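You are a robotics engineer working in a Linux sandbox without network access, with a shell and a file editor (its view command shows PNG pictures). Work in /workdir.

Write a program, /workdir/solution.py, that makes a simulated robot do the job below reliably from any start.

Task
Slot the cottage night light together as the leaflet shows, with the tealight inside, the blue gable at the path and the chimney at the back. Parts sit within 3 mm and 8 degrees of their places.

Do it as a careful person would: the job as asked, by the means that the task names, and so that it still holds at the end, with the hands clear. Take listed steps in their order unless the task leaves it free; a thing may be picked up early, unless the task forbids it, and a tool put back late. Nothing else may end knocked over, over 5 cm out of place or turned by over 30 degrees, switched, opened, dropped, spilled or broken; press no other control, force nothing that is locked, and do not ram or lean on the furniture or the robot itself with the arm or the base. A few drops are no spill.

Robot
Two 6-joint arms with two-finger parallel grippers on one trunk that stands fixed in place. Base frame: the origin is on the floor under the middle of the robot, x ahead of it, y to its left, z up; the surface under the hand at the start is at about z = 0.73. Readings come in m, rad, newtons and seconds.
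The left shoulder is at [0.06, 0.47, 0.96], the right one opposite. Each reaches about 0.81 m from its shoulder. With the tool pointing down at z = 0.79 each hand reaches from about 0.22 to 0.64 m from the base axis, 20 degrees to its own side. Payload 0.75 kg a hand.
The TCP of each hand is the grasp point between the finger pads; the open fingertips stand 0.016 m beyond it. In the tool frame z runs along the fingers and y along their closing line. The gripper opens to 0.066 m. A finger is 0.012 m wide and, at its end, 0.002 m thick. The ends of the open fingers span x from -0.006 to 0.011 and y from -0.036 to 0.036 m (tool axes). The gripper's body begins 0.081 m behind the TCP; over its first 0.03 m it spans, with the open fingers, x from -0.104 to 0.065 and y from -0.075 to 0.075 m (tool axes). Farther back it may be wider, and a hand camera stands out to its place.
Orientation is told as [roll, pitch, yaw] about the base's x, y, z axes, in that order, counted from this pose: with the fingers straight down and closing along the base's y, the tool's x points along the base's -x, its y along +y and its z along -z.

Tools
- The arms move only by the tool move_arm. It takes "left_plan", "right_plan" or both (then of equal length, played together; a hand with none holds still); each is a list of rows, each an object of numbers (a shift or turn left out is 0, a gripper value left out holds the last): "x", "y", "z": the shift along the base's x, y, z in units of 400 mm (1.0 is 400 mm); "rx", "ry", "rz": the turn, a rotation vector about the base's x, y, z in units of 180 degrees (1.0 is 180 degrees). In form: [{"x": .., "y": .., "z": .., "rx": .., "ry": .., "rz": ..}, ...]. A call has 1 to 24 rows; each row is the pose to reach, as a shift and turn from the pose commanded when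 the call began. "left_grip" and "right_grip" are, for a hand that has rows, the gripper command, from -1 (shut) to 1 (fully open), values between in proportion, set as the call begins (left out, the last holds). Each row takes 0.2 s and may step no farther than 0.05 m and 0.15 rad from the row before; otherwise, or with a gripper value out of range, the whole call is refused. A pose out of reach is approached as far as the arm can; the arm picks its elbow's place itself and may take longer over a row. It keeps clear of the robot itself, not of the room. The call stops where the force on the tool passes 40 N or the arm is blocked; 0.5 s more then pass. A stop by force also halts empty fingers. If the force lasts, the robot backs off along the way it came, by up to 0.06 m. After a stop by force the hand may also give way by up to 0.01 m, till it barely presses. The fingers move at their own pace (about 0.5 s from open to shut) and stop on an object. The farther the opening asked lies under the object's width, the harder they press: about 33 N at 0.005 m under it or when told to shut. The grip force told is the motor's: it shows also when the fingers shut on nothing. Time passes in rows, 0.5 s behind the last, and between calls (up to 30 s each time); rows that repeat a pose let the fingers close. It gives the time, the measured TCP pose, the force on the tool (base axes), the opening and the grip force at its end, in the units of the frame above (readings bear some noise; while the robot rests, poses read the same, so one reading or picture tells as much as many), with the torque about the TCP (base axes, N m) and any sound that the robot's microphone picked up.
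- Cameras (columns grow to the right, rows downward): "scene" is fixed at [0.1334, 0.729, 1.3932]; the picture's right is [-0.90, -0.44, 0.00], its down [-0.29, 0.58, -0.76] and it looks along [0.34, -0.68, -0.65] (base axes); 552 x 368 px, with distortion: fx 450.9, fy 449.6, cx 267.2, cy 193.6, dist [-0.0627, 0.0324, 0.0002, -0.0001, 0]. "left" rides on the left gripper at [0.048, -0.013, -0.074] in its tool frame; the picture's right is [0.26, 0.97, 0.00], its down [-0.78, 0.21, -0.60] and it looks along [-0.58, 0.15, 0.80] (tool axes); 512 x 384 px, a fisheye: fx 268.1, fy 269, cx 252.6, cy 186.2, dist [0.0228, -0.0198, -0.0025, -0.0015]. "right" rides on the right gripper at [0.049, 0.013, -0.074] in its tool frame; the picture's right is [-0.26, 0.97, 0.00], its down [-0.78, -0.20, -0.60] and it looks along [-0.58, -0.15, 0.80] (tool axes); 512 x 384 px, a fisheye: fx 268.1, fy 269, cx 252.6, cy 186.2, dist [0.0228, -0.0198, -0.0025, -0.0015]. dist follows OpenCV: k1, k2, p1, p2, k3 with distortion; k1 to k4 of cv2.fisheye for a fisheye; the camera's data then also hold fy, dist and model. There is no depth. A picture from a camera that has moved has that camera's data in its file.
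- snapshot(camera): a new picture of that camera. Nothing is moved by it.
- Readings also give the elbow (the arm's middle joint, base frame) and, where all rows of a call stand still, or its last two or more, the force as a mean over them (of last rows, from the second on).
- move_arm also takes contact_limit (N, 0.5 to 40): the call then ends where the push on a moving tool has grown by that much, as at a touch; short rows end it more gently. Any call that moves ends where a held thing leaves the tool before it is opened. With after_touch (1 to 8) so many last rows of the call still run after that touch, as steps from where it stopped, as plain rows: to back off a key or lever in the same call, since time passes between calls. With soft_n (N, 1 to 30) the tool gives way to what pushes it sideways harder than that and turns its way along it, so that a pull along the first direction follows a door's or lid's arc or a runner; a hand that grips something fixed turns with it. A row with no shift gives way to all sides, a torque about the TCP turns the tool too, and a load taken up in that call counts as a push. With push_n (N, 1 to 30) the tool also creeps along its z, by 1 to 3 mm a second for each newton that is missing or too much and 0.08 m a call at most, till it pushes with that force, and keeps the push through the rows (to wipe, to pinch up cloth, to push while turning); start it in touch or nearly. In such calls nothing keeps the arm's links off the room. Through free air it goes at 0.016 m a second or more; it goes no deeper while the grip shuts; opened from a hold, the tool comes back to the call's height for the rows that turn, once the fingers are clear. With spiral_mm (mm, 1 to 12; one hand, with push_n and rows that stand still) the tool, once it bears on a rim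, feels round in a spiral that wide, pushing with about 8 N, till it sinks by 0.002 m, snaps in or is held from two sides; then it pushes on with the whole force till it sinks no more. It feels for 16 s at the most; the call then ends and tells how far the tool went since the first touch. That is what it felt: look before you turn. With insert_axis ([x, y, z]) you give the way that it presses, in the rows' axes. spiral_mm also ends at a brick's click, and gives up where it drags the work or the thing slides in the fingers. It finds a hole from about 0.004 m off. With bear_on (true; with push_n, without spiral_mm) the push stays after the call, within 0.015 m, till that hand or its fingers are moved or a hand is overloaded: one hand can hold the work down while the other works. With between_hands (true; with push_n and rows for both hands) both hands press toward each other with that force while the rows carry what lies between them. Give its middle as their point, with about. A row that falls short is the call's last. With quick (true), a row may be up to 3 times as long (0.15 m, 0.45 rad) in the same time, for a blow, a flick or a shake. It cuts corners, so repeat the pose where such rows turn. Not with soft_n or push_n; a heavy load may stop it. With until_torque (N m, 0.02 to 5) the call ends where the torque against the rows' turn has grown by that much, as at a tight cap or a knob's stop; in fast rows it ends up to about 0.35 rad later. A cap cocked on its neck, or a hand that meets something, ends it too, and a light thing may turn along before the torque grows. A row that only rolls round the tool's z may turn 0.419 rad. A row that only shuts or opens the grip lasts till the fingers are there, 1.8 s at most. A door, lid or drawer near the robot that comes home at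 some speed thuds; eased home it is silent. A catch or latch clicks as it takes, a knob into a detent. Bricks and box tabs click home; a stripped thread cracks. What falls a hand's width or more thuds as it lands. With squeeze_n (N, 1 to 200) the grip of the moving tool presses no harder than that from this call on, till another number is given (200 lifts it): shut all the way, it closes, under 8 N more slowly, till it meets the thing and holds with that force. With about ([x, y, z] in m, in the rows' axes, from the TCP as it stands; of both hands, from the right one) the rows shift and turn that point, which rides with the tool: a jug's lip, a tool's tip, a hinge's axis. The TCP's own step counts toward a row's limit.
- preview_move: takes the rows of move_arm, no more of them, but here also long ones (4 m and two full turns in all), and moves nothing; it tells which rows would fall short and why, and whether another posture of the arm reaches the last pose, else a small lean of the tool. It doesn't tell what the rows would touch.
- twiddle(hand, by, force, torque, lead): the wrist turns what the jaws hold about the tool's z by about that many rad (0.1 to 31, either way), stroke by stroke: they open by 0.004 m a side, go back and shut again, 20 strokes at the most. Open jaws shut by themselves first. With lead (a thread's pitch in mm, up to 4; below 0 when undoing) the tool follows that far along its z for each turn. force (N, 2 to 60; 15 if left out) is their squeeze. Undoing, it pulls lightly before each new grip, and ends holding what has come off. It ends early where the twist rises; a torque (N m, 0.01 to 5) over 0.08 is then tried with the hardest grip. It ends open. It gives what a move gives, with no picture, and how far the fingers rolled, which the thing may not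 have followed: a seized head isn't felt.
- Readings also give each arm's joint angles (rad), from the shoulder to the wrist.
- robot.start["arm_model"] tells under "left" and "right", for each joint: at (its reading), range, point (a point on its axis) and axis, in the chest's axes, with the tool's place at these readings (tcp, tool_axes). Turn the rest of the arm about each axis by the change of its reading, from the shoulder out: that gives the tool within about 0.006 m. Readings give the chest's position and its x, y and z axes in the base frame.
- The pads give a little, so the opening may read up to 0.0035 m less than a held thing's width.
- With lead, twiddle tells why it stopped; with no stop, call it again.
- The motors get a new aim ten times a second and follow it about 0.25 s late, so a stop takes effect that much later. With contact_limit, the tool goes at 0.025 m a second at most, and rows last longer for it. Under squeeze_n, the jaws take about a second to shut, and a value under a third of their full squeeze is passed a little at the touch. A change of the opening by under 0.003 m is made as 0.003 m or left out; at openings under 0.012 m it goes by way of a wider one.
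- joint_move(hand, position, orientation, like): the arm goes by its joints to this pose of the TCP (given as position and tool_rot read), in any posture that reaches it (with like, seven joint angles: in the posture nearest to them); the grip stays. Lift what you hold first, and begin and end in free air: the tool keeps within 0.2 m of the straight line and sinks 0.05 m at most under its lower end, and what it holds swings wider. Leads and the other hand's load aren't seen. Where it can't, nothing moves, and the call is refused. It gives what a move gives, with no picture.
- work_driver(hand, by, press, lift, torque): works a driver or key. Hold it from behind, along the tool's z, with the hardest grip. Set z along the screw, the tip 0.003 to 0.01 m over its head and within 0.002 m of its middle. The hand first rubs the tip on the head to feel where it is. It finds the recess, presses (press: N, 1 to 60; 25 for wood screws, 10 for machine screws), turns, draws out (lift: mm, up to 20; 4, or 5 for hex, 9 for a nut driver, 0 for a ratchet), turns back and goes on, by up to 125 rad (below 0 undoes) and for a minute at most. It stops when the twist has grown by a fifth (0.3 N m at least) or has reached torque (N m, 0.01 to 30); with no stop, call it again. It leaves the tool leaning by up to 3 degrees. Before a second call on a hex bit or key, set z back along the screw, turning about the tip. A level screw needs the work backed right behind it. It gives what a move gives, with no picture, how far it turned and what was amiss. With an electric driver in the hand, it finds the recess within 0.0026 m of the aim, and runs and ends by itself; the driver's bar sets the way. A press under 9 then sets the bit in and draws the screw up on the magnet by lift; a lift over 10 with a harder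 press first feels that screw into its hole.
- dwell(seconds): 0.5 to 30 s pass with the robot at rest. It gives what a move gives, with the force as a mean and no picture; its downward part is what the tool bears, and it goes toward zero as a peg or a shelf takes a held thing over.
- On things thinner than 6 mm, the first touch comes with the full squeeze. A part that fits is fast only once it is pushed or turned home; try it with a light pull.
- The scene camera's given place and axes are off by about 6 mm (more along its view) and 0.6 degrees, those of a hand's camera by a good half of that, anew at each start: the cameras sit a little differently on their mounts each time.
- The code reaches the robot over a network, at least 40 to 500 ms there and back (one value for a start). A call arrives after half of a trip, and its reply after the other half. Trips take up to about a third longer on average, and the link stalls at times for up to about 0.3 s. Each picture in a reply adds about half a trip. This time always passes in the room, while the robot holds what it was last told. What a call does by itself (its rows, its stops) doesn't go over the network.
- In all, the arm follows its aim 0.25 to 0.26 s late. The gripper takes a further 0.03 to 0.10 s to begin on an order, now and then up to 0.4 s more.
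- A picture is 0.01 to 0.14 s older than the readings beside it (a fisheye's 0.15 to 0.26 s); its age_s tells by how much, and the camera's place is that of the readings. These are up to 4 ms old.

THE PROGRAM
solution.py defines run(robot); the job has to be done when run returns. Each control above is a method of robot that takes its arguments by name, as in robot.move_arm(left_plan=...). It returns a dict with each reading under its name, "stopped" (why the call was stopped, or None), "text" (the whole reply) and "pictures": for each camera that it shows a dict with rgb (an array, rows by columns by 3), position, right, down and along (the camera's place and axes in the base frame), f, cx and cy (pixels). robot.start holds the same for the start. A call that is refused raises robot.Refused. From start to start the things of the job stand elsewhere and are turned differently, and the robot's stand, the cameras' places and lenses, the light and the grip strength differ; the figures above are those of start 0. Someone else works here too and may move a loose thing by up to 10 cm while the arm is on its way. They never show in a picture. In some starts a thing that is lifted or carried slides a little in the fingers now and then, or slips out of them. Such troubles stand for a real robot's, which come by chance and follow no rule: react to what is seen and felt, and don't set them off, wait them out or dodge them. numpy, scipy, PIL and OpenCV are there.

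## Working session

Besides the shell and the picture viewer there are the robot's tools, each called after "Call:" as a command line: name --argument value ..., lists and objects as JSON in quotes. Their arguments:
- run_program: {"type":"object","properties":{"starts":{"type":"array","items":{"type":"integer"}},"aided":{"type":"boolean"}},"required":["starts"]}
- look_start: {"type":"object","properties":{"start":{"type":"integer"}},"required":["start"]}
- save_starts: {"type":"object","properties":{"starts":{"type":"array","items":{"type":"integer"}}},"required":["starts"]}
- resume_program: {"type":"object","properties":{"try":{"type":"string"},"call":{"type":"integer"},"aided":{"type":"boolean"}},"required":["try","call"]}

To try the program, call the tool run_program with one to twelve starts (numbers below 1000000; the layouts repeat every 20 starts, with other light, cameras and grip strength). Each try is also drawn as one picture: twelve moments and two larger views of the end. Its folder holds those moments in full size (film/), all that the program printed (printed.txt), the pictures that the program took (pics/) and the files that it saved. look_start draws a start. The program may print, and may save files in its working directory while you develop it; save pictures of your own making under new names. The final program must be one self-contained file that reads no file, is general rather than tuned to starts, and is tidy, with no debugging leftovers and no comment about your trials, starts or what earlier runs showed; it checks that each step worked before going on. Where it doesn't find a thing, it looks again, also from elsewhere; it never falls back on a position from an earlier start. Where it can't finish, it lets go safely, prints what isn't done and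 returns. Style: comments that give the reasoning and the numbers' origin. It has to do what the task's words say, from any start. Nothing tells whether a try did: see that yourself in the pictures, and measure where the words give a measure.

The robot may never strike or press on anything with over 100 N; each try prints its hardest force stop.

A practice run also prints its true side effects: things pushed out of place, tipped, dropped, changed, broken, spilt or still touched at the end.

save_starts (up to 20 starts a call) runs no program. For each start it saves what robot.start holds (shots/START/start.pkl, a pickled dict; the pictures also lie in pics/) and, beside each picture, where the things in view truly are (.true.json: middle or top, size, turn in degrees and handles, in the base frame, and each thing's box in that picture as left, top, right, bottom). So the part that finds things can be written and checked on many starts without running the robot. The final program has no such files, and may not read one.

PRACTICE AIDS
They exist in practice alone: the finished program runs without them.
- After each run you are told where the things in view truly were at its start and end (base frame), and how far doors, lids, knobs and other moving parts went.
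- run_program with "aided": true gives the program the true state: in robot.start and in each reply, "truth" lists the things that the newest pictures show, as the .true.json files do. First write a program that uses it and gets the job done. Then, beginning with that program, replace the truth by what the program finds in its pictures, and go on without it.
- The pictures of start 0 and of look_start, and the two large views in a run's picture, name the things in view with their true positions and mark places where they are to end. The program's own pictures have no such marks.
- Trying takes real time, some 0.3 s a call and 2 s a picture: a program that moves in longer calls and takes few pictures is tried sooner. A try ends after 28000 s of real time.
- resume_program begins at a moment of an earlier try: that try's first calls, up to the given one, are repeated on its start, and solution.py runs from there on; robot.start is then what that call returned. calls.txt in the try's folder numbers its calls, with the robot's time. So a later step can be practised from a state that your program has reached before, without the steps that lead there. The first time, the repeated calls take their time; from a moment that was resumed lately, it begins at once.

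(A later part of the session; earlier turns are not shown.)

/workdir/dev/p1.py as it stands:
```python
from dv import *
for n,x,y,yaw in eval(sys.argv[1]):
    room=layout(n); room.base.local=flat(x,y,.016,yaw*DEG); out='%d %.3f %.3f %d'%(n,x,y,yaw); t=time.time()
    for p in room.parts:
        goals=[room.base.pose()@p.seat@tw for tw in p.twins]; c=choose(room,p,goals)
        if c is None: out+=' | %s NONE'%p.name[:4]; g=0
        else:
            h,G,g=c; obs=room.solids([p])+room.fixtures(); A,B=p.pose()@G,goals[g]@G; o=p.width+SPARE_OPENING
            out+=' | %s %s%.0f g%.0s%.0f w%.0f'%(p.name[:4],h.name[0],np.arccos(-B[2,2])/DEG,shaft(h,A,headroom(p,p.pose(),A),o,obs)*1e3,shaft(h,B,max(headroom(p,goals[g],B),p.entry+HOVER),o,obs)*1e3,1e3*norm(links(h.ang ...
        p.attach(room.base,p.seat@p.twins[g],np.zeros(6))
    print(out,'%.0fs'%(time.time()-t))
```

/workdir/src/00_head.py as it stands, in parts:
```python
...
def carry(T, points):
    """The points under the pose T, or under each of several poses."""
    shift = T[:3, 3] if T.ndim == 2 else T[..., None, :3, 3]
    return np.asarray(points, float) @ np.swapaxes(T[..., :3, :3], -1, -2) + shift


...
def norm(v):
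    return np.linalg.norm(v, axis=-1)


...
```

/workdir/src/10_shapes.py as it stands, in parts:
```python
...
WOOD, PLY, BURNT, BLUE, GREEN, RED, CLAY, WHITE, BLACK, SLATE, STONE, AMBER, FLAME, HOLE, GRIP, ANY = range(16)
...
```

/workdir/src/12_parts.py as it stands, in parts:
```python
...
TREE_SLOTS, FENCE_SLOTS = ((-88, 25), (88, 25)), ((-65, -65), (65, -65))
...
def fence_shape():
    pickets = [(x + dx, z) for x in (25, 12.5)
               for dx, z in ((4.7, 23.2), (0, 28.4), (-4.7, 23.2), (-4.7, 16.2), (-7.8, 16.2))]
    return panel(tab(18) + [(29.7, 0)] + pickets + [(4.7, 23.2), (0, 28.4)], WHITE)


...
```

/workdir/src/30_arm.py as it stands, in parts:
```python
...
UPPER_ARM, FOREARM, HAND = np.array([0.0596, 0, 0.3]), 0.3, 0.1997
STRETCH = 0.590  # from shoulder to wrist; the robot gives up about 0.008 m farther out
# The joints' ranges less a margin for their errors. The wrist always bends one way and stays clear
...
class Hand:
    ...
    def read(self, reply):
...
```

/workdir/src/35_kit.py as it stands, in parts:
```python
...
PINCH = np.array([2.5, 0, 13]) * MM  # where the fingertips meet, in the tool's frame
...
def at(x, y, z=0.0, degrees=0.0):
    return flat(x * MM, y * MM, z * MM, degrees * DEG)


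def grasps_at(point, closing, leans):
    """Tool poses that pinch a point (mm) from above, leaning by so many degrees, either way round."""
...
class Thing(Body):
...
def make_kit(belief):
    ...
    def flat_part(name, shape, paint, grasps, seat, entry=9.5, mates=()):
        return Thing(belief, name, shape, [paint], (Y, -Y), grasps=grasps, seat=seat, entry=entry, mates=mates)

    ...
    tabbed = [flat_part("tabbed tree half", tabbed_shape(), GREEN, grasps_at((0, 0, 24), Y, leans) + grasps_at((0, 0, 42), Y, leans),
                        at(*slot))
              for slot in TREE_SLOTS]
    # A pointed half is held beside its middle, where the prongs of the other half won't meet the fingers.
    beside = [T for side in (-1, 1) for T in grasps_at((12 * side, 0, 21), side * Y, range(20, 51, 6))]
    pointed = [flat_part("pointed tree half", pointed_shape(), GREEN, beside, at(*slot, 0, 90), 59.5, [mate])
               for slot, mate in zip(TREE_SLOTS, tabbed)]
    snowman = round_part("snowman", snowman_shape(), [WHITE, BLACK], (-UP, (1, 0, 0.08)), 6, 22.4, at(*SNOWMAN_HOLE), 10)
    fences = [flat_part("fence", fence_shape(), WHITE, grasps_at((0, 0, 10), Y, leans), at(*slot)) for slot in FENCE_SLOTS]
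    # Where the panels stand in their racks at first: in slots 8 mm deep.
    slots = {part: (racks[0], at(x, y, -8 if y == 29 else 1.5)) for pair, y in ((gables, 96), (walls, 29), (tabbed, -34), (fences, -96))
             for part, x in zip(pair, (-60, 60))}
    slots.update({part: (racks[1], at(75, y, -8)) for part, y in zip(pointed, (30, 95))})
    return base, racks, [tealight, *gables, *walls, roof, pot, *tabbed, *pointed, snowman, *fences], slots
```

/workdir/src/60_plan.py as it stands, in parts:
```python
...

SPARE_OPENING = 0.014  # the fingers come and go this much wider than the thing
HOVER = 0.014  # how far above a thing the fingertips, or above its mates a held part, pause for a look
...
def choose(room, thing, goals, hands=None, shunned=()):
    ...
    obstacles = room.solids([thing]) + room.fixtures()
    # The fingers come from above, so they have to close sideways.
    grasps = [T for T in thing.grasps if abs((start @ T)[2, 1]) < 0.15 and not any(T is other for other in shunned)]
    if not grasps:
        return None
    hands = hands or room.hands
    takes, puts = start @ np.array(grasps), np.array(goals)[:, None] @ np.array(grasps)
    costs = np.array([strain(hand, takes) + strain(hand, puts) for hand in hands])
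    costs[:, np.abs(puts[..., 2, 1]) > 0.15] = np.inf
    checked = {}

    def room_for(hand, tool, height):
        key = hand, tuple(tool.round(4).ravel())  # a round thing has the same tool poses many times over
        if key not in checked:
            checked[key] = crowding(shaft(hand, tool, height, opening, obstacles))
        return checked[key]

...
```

```bash
cd /workdir; export OMP_NUM_THREADS=1 OPENBLAS_NUM_THREADS=1; python - <<'EOF'
p='src/35_kit.py'; s=open(p).read()
s=s.replace('''    fences = [flat_part("fence", fence_shape(), WHITE, grasps_at((0, 0, 10), Y, leans), at(*slot)) for slot in FENCE_SLOTS]''',
'''    along = [T for x in (0, -12.5, 12.5) for T in grasps_at((x, 0, 14), Y, leans)]
    fences = [flat_part("fence", fence_shape(), WHITE, along, at(*slot)) for slot in FENCE_SLOTS[::-1]]''')
open(p,'w').write(s)
p='src/60_plan.py'; s=open(p).read()
s=s.replace('''    costs[:, np.abs(puts''','''    costs += 12 * norm(carry(np.array(grasps), [PINCH])[:, 0, :2])  # held beside its middle, a part turns more easily
    costs[:, np.abs(puts''')
s=s.replace("SPARE_OPENING = 0.014","SPARE_OPENING = 0.010")
open(p,'w').write(s)
p='src/30_arm.py'; s=open(p).read()
s=s.replace("STRETCH = 0.590  # from shoulder to wrist; the robot gives up about 0.008 m farther out","STRETCH = 0.592  # from shoulder to wrist; the robot gives up about 0.006 m farther out")
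open(p,'w').write(s)
EOF
sed -i "s/if p.name not in('tealight','blue gable')/if p.name not in('tealight','blue gable','side wall','window gable')/" dev/p1.py;  python dev/p1.py "[(0,x,y,a) for a in (-6,0,6) for x,y in ((.345,.03),(.345,.05),(.355,.04))]" > v/o1.txt & python dev/p1.py "[(n,.345,.042,0) for n in range(1,20)]" | grep -E "NONE|miss" > v/o2.txt; wait; cat v/o1.txt v/o2.txt
```

```text
0 0.345 0.030 -6 | roof r16 g21 w551 | chim r20 g14 w567 | tabb l0 g23 w456 | tabb l4 g17 w555 | poin r20 g6 w491 | poin r26 g6 w551 | snow r10 g4 w501 | fenc l20 g1 w580 | fenc l4 g9 w534 4s
0 0.345 0.050 -6 | roof r16 g21 w568 | chim r30 g14 w549 | tabb l0 g23 w438 | tabb l0 g23 w551 | poin r20 g6 w510 | poin r26 g6 w566 | snow r10 g4 w512 | fenc l16 g3 w569 | fenc l0 g9 w522 4s
0 0.355 0.040 -6 | roof r16 g21 w564 | chim r30 g14 w545 | tabb l0 g23 w451 | tabb l4 g17 w554 | poin r20 g6 w504 | poin r26 g6 w565 | snow r10 g4 w514 | fenc l20 g1 w577 | fenc l4 g9 w528 5s
0 0.345 0.030 0 | roof r16 g21 w553 | chim r20 g14 w564 | tabb l0 g23 w462 | tabb l0 g23 w558 | poin r20 g6 w485 | poin r26 g6 w563 | snow r10 g4 w500 | fenc l20 g1 w583 | fenc l4 g8 w544 5s
0 0.345 0.050 0 | roof r16 g21 w570 | chim r30 g14 w546 | tabb l0 g23 w444 | tabb l0 g23 w543 | poin r20 g6 w503 | poin r32 g6 w564 | snow r10 g4 w510 | fenc l16 g3 w571 | fenc l0 g9 w532 4s
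0 0.355 0.040 0 | roof r16 g21 w566 | chim r20 g14 w578 | tabb l0 g23 w458 | tabb l0 g23 w557 | poin r20 g6 w498 | poin r32 g6 w563 | snow r10 g4 w504 | fenc l20 g1 w580 | fenc l4 g9 w539 4s
0 0.345 0.030 6 | roof r16 g21 w555 | chim r20 g14 w562 | tabb l0 g23 w470 | tabb l0 g23 w549 | poin r20 g6 w479 | poin r32 g6 w563 | snow r10 g4 w490 | fenc l20 g1 w586 | fenc l4 g8 w555 4s
0 0.345 0.050 6 | roof r16 g21 w571 | chim r30 g14 w543 | tabb l0 g23 w452 | tabb l0 g23 w535 | poin r20 g6 w497 | poin r32 g6 w577 | snow r10 g4 w509 | fenc l16 g3 w573 | fenc l0 g9 w541 4s
0 0.355 0.040 6 | roof r16 g21 w568 | chim r20 g14 w575 | tabb l0 g23 w465 | tabb l0 g23 w549 | poin r20 g6 w492 | poin r32 g6 w577 | snow r10 g4 w503 | fenc l20 g1 w583 | fenc l4 g8 w549 4s
2 0.345 0.042 0 | roof NONE | chim r40 g14 w532 | tabb l0 g23 w452 | tabb l0 g23 w549 | poin r20 g6 w496 | poin r32 g6 w558 | snow r10 g4 w502 | fenc l20 g1 w573 | fenc l4 g9 w533 4s
8 0.345 0.042 0 | roof r8 g23 w584 | chim r60 g15 w511 | tabb l0 g23 w452 | tabb l0 g23 w549 | poin r20 g6 w496 | poin r32 g6 w558 | snow NONE | fenc l20 g1 w573 | fenc l4 g8 w533 4s
13 0.345 0.042 0 | roof r16 g21 w563 | chim r20 g14 w575 | tabb l0 g23 w452 | tabb l0 g23 w549 | poin r20 g6 w496 | poin r32 g6 w558 | snow NONE | fenc l20 g1 w573 | fenc l4 g8 w533 8s
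19 0.345 0.042 0 | roof NONE | chim r20 g14 w575 | tabb l0 g23 w452 | tabb l0 g23 w549 | poin r20 g6 w496 | poin r32 g6 w558 | snow r10 g4 w502 | fenc l20 g1 w573 | fenc l8 g9 w528 5s
```

```bash
cd /workdir; ls; ls src dev; wc -l src/*.py
```

```text
build.py
dev
old
pics
runs
shots
solution.py
src
start0
v
dev:
c1.py
c2.py
c3.py
c4.py
dv.py
f1.py
f2.py
f3.py
f4.py
f5.py
geo.py
hooks.py
j1.py
jsim.py
kin.py
l1.py
m1.py
m2.py
m3.py
m4.py
m5.py
mont.py
p1.py
p2.py
replay.py
s1.py
s2.py
s3.py
s4.py
s5.py
t1.py
x1.py
x2.py
x3.py
x_base.py

src:
00_head.py
10_shapes.py
12_parts.py
15_belief.py
20_vision.py
30_arm.py
35_kit.py
40_room.py
50_find.py
60_plan.py
70_job.py
  110 src/00_head.py
  206 src/10_shapes.py
  123 src/12_parts.py
   88 src/15_belief.py
  238 src/20_vision.py
  301 src/30_arm.py
   82 src/35_kit.py
  208 src/40_room.py
  251 src/50_find.py
   69 src/60_plan.py
   29 src/70_job.py
 1705 total
```

```bash
cd /workdir; cat src/00_head.py src/10_shapes.py src/12_parts.py
```

```text
"""Slots the cottage night light together."""

from itertools import product

import cv2
import numpy as np
from scipy.spatial import ConvexHull
from scipy.spatial.transform import Rotation

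MM = 0.001
DEG = np.pi / 180
UP = np.array([0.0, 0.0, 1.0])


# ---------------------------------------------------------------------------------------------
# Poses: 4 x 4 matrices
# ---------------------------------------------------------------------------------------------

def pose(place=(0, 0, 0), turn=None):
    T = np.eye(4)
    T[:3, 3] = place
    if turn is not None:
        T[:3, :3] = turn
    return T


def rot(vector):
    return cv2.Rodrigues(np.asarray(vector, float))[0]


def rot_vector(R):
    return Rotation.from_matrix(R).as_rotvec()


def nudge(six):
    """The pose of a shift (first three numbers) and a rotation vector (last three)."""
    return pose(six[:3], rot(six[3:6]))


def as_six(T):
    return np.r_[T[:3, 3], rot_vector(T[:3, :3])]


def flat(x=0.0, y=0.0, z=0.0, yaw=0.0):
    return pose((x, y, z), rot((0, 0, yaw)))


def inv(T):
    return pose(-T[:3, :3].T @ T[:3, 3], T[:3, :3].T)


def adjoint(T):
    """Turns a small shift and turn in T's own axes into a twist (shift at the origin, turn) outside."""
    R = T[:3, :3]
    return np.block([[R, np.cross(T[:3, 3], R.T).T], [np.zeros((3, 3)), R]])


def between(A, B, share):
    """The pose that lies this share of the way from A to B."""
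    turn = rot(rot_vector(B[:3, :3] @ A[:3, :3].T) * share)
    return pose(A[:3, 3] + share * (B[:3, 3] - A[:3, 3]), turn @ A[:3, :3])


def apart(A, B):
    """Distance and angle between two poses."""
    return norm(A[:3, 3] - B[:3, 3]), norm(rot_vector(A[:3, :3].T @ B[:3, :3]))


def carry(T, points):
    """The points under the pose T, or under each of several poses."""
    shift = T[:3, 3] if T.ndim == 2 else T[..., None, :3, 3]
    return np.asarray(points, float) @ np.swapaxes(T[..., :3, :3], -1, -2) + shift


def shifted(T, by):
    """T moved along the axes of the frame that it is given in."""
    return pose(by) @ T


def yaw_of(T):
    return np.arctan2(T[1, 0], T[0, 0])


def tilt_of(T):
    return np.arccos(np.clip(T[2, 2], -1, 1))


def wrap(angle):
    return (angle + np.pi) % (2 * np.pi) - np.pi


def unit(v):
    v = np.asarray(v, float)
    return v / (np.linalg.norm(v, axis=-1, keepdims=True) + 1e-12)


def norm(v):
    return np.linalg.norm(v, axis=-1)


def swing(a, b):
    """The least rotation that turns the direction a into b."""
    axis = np.cross(unit(a), unit(b))
    return rot(unit(axis) * np.arctan2(norm(axis), unit(a) @ unit(b)))


def spread(x, y, z, about_x, about_y, about_z):
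    """Six standard deviations, given in millimetres and degrees."""
    return np.array([x * MM, y * MM, z * MM, about_x * DEG, about_y * DEG, about_z * DEG])


# ---------------------------------------------------------------------------------------------
# Shapes: solids that know their edges and what they hide
# ---------------------------------------------------------------------------------------------

# Surfaces, as the mean and the spread of ln(red/green) and ln(blue/green) once the table is made
# neutral. HOLE and GRIP are only known to be dark, ANY stands for what lies behind an outline.
WOOD, PLY, BURNT, BLUE, GREEN, RED, CLAY, WHITE, BLACK, SLATE, STONE, AMBER, FLAME, HOLE, GRIP, ANY = range(16)
TINTS = np.array([
    (0.12, -0.36, 0.07, 0.13), (0.08, -0.30, 0.08, 0.13), (0.22, -0.12, 0.14, 0.14),
    (-0.38, 0.36, 0.16, 0.14), (-0.50, -0.36, 0.22, 0.20), (1.00, 0.02, 0.30, 0.14),
    (0.42, -0.36, 0.14, 0.18), (0.00, 0.03, 0.06, 0.08), (0.00, 0.05, 0.15, 0.15),
    (-0.09, 0.15, 0.06, 0.08), (0.27, -0.25, 0.10, 0.12), (0.25, -0.85, 0.14, 0.35),
    (0.14, -0.58, 0.10, 0.20), (0.0, 0.0, 9.0, 9.0), (0.00, 0.04, 0.10, 0.12), (0.0, 0.0, 9.0, 9.0)])
# Rank of brightness; surfaces two ranks apart always show which of them is the darker.
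SHADES = np.array([4, 3, 1, 2, 2, 2, 2, 5, 0, 2, 2, 3, 4, 0, 0, np.nan])
BEARINGS = unit([way for way in product((-1, 0, 1), repeat=3) if any(way)])


class Shape:
    """Edges, cut into short pieces, and the volumes that can hide them. Built in millimetres."""

    PIECE = 2.0  # about three pixels at the working distance of 0.18 m

    def __init__(self):
        self.edges = []
        self.volumes = []
        self.corners = np.zeros((0, 3))
        self.bounds = []  # for each volume some directions, and how far it reaches along each
        self.probes = np.zeros((0, 3))  # points on the volumes' hulls, at most 7 mm apart along any edge

    def edge(self, a, b, faces, smooth=False):
        """faces: twice (outward normal, way into the face, its width, its surface)."""
        self.edges.append(np.r_[a, b, smooth, np.hstack(faces[0]), np.hstack(faces[1])])

    def volume(self, points, inside):
        points = np.array(points, float)
        self.volumes.append((points.min(0), points.max(0), inside))
        self.corners = np.vstack([self.corners, points * MM])
        hull = ConvexHull(points)
        ways = np.vstack([BEARINGS, unit(np.unique(hull.equations[:, :3].round(3), axis=0))])
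        self.bounds.append((ways, (points * MM @ ways.T).max(0)))
        probes = np.vstack([points[hull.vertices]] + [np.linspace(a, b, int(norm(a - b) / 3) + 2) for face in points[hull.simplices]
                                                      for a, b in zip(face, np.roll(face, 1, 0))])
        self.probes = np.vstack([self.probes, probes[np.unique(np.floor(probes / 4), axis=0, return_index=True)[1]] * MM])

    def prism(self, outline, y0, y1, cap, rim, breadth=15.0, pieces=()):
        """A counter-clockwise outline in x and z, drawn out from y0 to y1. A hollow one may give its convex pieces."""
        p = np.array([(x, 0, z) for x, z in outline], float)
        way = unit(np.roll(p, -1, 0) - p)
        length = norm(np.roll(p, -1, 0) - p)
        out = np.c_[way[:, 2], 0 * length, -way[:, 0]]
        for i in range(len(p)):
            for y, side in ((y0, -1), (y1, 1)):
                self.edge(p[i] + (0, y, 0), p[(i + 1) % len(p)] + (0, y, 0),
                          [((0, side, 0), -out[i], breadth, cap), (out[i], (0, -side, 0), y1 - y0, rim)])
            self.edge(p[i] + (0, y0, 0), p[i] + (0, y1, 0),
                      [(out[i], way[i], length[i], rim), (out[i - 1], -way[i - 1], length[i - 1], rim)])
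        for piece in pieces:
            self.block([(x, y, z) for x, z in piece for y in (y0, y1)])
        if pieces:
            return self
        low = p.min(0)[::2] - 1
        mask = np.zeros(((p.max(0)[::2] - low + 2) * 5).astype(int)[::-1], np.uint8)
        cv2.fillPoly(mask, [np.round((p[:, ::2] - low) * 5).astype(np.int32)], 1)
        mask = cv2.erode(mask, np.ones((5, 5), np.uint8)) > 0

        def inside(q):
            ij = np.clip(np.round((q[..., ::2] - low) * 5).astype(int), 0, np.array(mask.shape[::-1]) - 1)
            return mask[ij[..., 1], ij[..., 0]]
        self.volume(np.vstack([p + (0, y0, 0), p + (0, y1, 0)]), inside)
        return self

    def lathe(self, profile, at=(0, 0, 0), sides=32):
        """(radius, z, surface of the next stretch), from the foot's axis outward and up."""
        angles = np.arange(sides + 1) * 2 * np.pi / sides
        spoke = np.c_[np.cos(angles), np.sin(angles), 0 * angles]
        middle, chord = unit(spoke[1:] + spoke[:-1]), unit(spoke[1:] - spoke[:-1])
        up = np.array([0.0, 0, 1])
        rz = np.array([q[:2] for q in profile], float)
        way, length = unit(np.diff(rz, axis=0)), norm(np.diff(rz, axis=0))
        ring = rz[:, None, :1] * spoke + rz[:, None, 1:] * up + at
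        for i in range(len(way)):
            out, along = way[i, 1] * middle - way[i, 0] * up, way[i, 0] * middle + way[i, 1] * up
            surface = profile[i][2]
            for k in range(sides):
                if abs(way[i, 1]) > 0.1:
                    self.edge(ring[i, k], ring[i + 1, k], [(out[k], chord[k], np.inf, surface),
                                                           (out[k - 1], -chord[k - 1], np.inf, surface)], True)
                if i:
                    before = profile[i - 1][2]
                    smooth = way[i] @ way[i - 1] > 0.6 and surface == before
                    self.edge(ring[i, k], ring[i, k + 1], [
                        (out[k], along[k], np.inf if smooth else length[i], surface),
                        (way[i - 1, 1] * middle[k] - way[i - 1, 0] * up,
                         -way[i - 1, 0] * middle[k] - way[i - 1, 1] * up,
                         np.inf if smooth else length[i - 1], before)], smooth)
        rising = rz[:np.argmax(rz[:, 1]) + 1]

        def inside(q):
            q = q - at
            return np.hypot(q[..., 0], q[..., 1]) < np.interp(q[..., 2], rising[:, 1], rising[:, 0]) - 0.4
        self.volume(ring[:, :-1:2].reshape(-1, 3), inside)
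        return self

    def block(self, points, surface=None):
        """The convex hull of some points; without a surface it only hides and obstructs."""
        points = np.array(points, float)
        hull = ConvexHull(points)
        planes = hull.equations
        for i, corners in enumerate(hull.simplices if surface is not None else ()):
            for j in hull.neighbors[i]:
                if i < j and planes[i, :3] @ planes[j, :3] < 0.995:
                    a, b = points[np.intersect1d(corners, hull.simplices[j])]
                    faces = []
                    for k in (i, j):
                        way = unit(np.cross(planes[k, :3], b - a))
                        reach = (points[np.abs(points @ planes[k, :3] + planes[k, 3]) < 0.3] - a) @ way
                        reach = reach[np.argmax(np.abs(reach))]
                        faces.append((planes[k, :3], way * np.sign(reach), abs(reach), surface))
                    self.edge(a, b, faces)
        planes = np.unique(planes.round(4), axis=0)
        self.volume(points, lambda q: (q @ planes[:, :3].T + planes[:, 3]).max(-1) < -0.3)
        return self

    def mark(self, points, normal, surface, around):
        """A convex patch on a face: a slot's mouth, a window or a painted spot."""
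        points = np.array(points, float)
        for a, b in zip(points, np.roll(points, -1, 0)):
            way = unit(np.cross(normal, b - a))
            way *= np.sign((points.mean(0) - a) @ way)
            self.edge(a, b, [(normal, -way, 15.0, around), (normal, way, ((points - a) @ way).max(), surface)])
        return self

    def done(self):
        edges = np.array(self.edges).reshape(-1, 23)
        counts = np.ceil(norm(edges[:, 3:6] - edges[:, :3]) / self.PIECE).astype(int)
        edges = np.repeat(edges, counts, 0)
        part = np.concatenate([(np.arange(n) + 0.5) / n for n in counts] + [[]])[:, None]
        self.points = (edges[:, :3] + part * (edges[:, 3:6] - edges[:, :3])) * MM
        self.spans = (edges[:, 3:6] - edges[:, :3]) / np.repeat(counts, counts)[:, None] * MM
        self.smooth = edges[:, 6] > 0
        faces = edges[:, 7:].reshape(-1, 2, 8)
        self.normals, self.ways = faces[..., :3], faces[..., 3:6]
        self.widths, self.surfaces = faces[..., 6] * MM, faces[..., 7].astype(int)
        self.middle = (self.corners.min(0) + self.corners.max(0)) / 2
        self.radius = norm(self.corners - self.middle).max()
        return self

    def distance(self, points):
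        """How far the points (own frame) are from the shape at least; negative inside."""
        return np.min([(points @ ways.T - reach).max(-1) for ways, reach in self.bounds], axis=0)

    def hides(self, points, eye):
        """Which of the points the shape hides from the eye, all in the shape's own frame."""
        points = points / MM
        way = eye / MM - points
        length = norm(way)
        way = way / length[:, None] + 1e-9
        hidden = np.zeros(len(points), bool)
        for low, high, inside in self.volumes:
            if (eye / MM > low).all() and (eye / MM < high).all() and inside(eye / MM):
                continue  # the camera's own case
            a, b = (low + 0.25 - points) / way, (high - 0.25 - points) / way
            enter, leave = np.minimum(a, b).max(1).clip(0), np.minimum(np.maximum(a, b).min(1), length)
            k = np.nonzero((leave > enter) & ~hidden)[0]
            if len(k):
                t = enter[k, None] + (leave - enter)[k, None] * np.linspace(0.01, 0.99, 24)
                hidden[k] = inside(points[k, None] + t[..., None] * way[k, None]).any(1)
        return hidden


NEAR = 0.05  # wider gaps aren't told apart


def clearance(these, those):
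    """The least gap between two groups of solids, each solid a shape and its pose."""
    least = NEAR
    for b, B in those:
        outside = inv(B)
        for a, A in these:
            T = outside @ A
            if b.distance(carry(T, a.middle)) - a.radius < least:
                for one, other, T in ((a, b, T), (b, a, inv(T))):
                    points = carry(T, one.probes)
                    points = points[norm(points - other.middle) < other.radius + least]
                    least = other.distance(points).min(initial=least)
    return least


def oblong(x, y, half_x, half_y):
    return [(x + i * half_x, y + j * half_y) for i, j in ((-1, -1), (1, -1), (1, 1), (-1, 1))]


def oval(x, y, half_x, half_y, sides=24):
    return [(x + half_x * np.cos(a), y + half_y * np.sin(a)) for a in np.arange(sides) * 2 * np.pi / sides]


def box(xs, ys, zs):
    return [(x, y, z) for x in xs for y in ys for z in zs]


def mirrored(half):
    """A whole outline from its right half, which is given from the bottom up."""
    return list(half) + [(-x, z) for x, z in half[::-1] if x > 0]



# ---------------------------------------------------------------------------------------------
# The kit, in millimetres, as measured in close pictures. A panel's frame has x along it, y through
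# it and z up from the edge that it stands on. The base's frame lies on its top, the path toward -y.
# ---------------------------------------------------------------------------------------------

PITCH = 0.82  # rise over run of gables and roof
TIERS = [(24, 0), (13, 20), (19, 20), (9, 40), (14.2, 40)]
GABLE_SLOTS, RECESS, SNOWMAN_HOLE = ((0, -10), (0, 54)), (0, 22), (-75, -30)
TREE_SLOTS, FENCE_SLOTS = ((-88, 25), (88, 25)), ((-65, -65), (65, -65))
SLOT = 2.3  # half the width of every slot, for 4 mm plywood
BASE_HEIGHT, RACK_HEIGHT = 16 * MM, 12 * MM


def level(points, z=0):
    return [(x, y, z) for x, y in points]


def base_shape():
    shape = Shape().block(box((-120, 120), (-80, 80), (-16, 0)), WOOD)
    holes = [oblong(*at, half, SLOT) for slots, half in ((GABLE_SLOTS, 20.3), (TREE_SLOTS, 12.3), (FENCE_SLOTS, 18.3))
             for at in slots]
    for hole in holes + [oval(*RECESS, 19.4, 19.4, 48), oval(*SNOWMAN_HOLE, 6.6, 6.6)]:
        shape.mark(level(hole), UP, HOLE, WOOD)
    for stone in ((-2.3, -24.4), (2.2, -39.2), (-2.4, -53.9), (2.2, -68.5)):
        shape.mark(level(oval(*stone, 8.3, 5.8)), UP, STONE, WOOD)
    return shape.done()


def rack_shape():
    return Shape().block(box((-120, 120), (-140, 140), (-12, 0)), SLATE).done()


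def tab(half):
    return [(half - 1.4, -9.5), (half, -8), (half, 0)]


def panel(half_outline, paint, windows=(), patches=()):
    """windows: x, z and half the size of a window of four panes."""
    shape = Shape().prism(mirrored(half_outline), -2, 2, paint, BURNT)
    panes = [oblong(x + i * (half + 0.9) / 2, z + j * (half + 0.9) / 2, (half - 0.9) / 2, (half - 0.9) / 2)
             for x, z, half in windows for i in (-1, 1) for j in (-1, 1)]
    for side in (-1, 1):
        for patch in panes + list(patches):
            shape.mark([(x, 2 * side, z) for x, z in patch], (0, side, 0), AMBER, paint)
    return shape.done()


def gable_shape(door):
    outline = tab(20) + [(46, 0), (46, 50.3), (39.5, 55.6), (38.35, 54), (38.35, 26), (33.65, 26), (33.65, 58),
                         (32.5, 61.3), (0, 88)]
    if door:
        return panel(outline, BLUE, [(0, 58.2, 5.2)])
    return panel(outline, PLY, [(-15, 28, 6.3), (15, 28, 6.3)])


def wall_shape():
    return panel([(28.45, 0), (29.65, 2.5), (29.65, 26.3), (34.35, 26.3), (34.35, 2.5), (35.55, 0), (44, 0), (44, 52)],
                 PLY, [(-13, 28, 6.25), (13, 28, 6.25)])


def tabbed_shape():
    return panel(tab(12) + TIERS + [(5, 59.5), (2.35, 56.5), (2.35, 30)], GREEN)


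def pointed_shape():
    return panel([(2.35, 30), (2.35, 2.8), (3.6, 0)] + TIERS + [(0, 71)], GREEN)


def fence_shape():
    pickets = [(x + dx, z) for x in (25, 12.5)
               for dx, z in ((4.7, 23.2), (0, 28.4), (-4.7, 23.2), (-4.7, 16.2), (-7.8, 16.2))]
    return panel(tab(18) + [(29.7, 0)] + pickets + [(4.7, 23.2), (0, 28.4)], WHITE)


PEG = (0, 32.5, 16.5)  # its foot, in the roof's frame: y along the ridge, from the peak of the underside


def roof_shape():
    slope, bar = [(0, 0), (54.1, -44.4), (56.1, -42), (5.4, -0.4)], oblong(0, 8.25, 5.4, 8.25)
    shape = Shape().prism(mirrored(slope + [(5.4, 16.5)]), -50, 50, RED, RED, 3, [slope, [(-x, z) for x, z in slope], bar])
    return shape.lathe([(3.6, 0, RED), (3.6, 9.6, RED), (3, 10.5, RED), (0, 10.5, RED)], PEG, 16).done()


def tealight_shape():
    shape = Shape().lathe([(0, 0, WHITE), (18.2, 0, WHITE), (19, 1.4, WHITE), (19, 23, WHITE), (0, 23, WHITE)])
    return shape.lathe([(2.6, 23, FLAME), (4.5, 29, FLAME), (3.5, 33.7, FLAME), (0, 41.4, FLAME)], sides=12).done()


def pot_shape():
    shape = Shape().lathe([(0, 0, CLAY), (8.8, 0, CLAY), (8.8, 23, CLAY), (10.6, 23, CLAY), (10.6, 27, CLAY), (0, 27, CLAY)])
    for z, side in ((0, -1), (27, 1)):
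        shape.mark(level(oval(0, 0, 4.2, 4.2, 16), z), (0, 0, side), HOLE, CLAY)
    return shape.done()


def snowman_shape():
    """Its frame lies under its body; the peg hangs below."""
    return Shape().lathe([(0, -10, WHITE), (5.1, -10, WHITE), (6.3, -8.5, WHITE), (6.3, 0, WHITE), (9, 0, WHITE),
                          (11.2, 3.4, WHITE), (11.2, 12.5, WHITE), (7, 18.2, RED), (7, 20.8, WHITE), (6.5, 21.5, WHITE),
                          (6.5, 32, BLACK), (8, 32, BLACK), (8, 33.4, BLACK), (5, 33.4, BLACK), (5, 41, BLACK),
                          (0, 41, BLACK)], sides=24).done()


def finger_shape(side):
    """In the tool's frame with the grip shut: a wedge that is thinnest at its tip, and its knuckle."""
    wedge = box((-0.7, 9.3), (0.1, 1.6), (15,)) + box((-25.9, 23.85), (7, 31), (-56,))
    knuckle = [(x, y, z) for x, z in oval(16, -57, 13, 14, 8) + [(-26, -54), (-24, -85), (22, -85)] for y in (5.5, 30)]
    return Shape().block(np.array(wedge) * (1, side, 1), GRIP).block(np.array(knuckle) * (1, side, 1)).done()


def solid(*boxes):
    shape = Shape()
    for sides in boxes:
        shape.block(box(*sides))
    return shape.done()


def housing_shape():
    """The fingers' rail, the cameras on both sides of it, and the wrist, in the tool's frame."""
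    return solid(((-22, 22), (-75, 75), (-112, -81)), ((-104, -45), (-32, 32), (-150, -100)),
                 ((25, 65), (-28, 28), (-102, -66)), ((-45, 30), (-32, 32), (-225, -112)))
```

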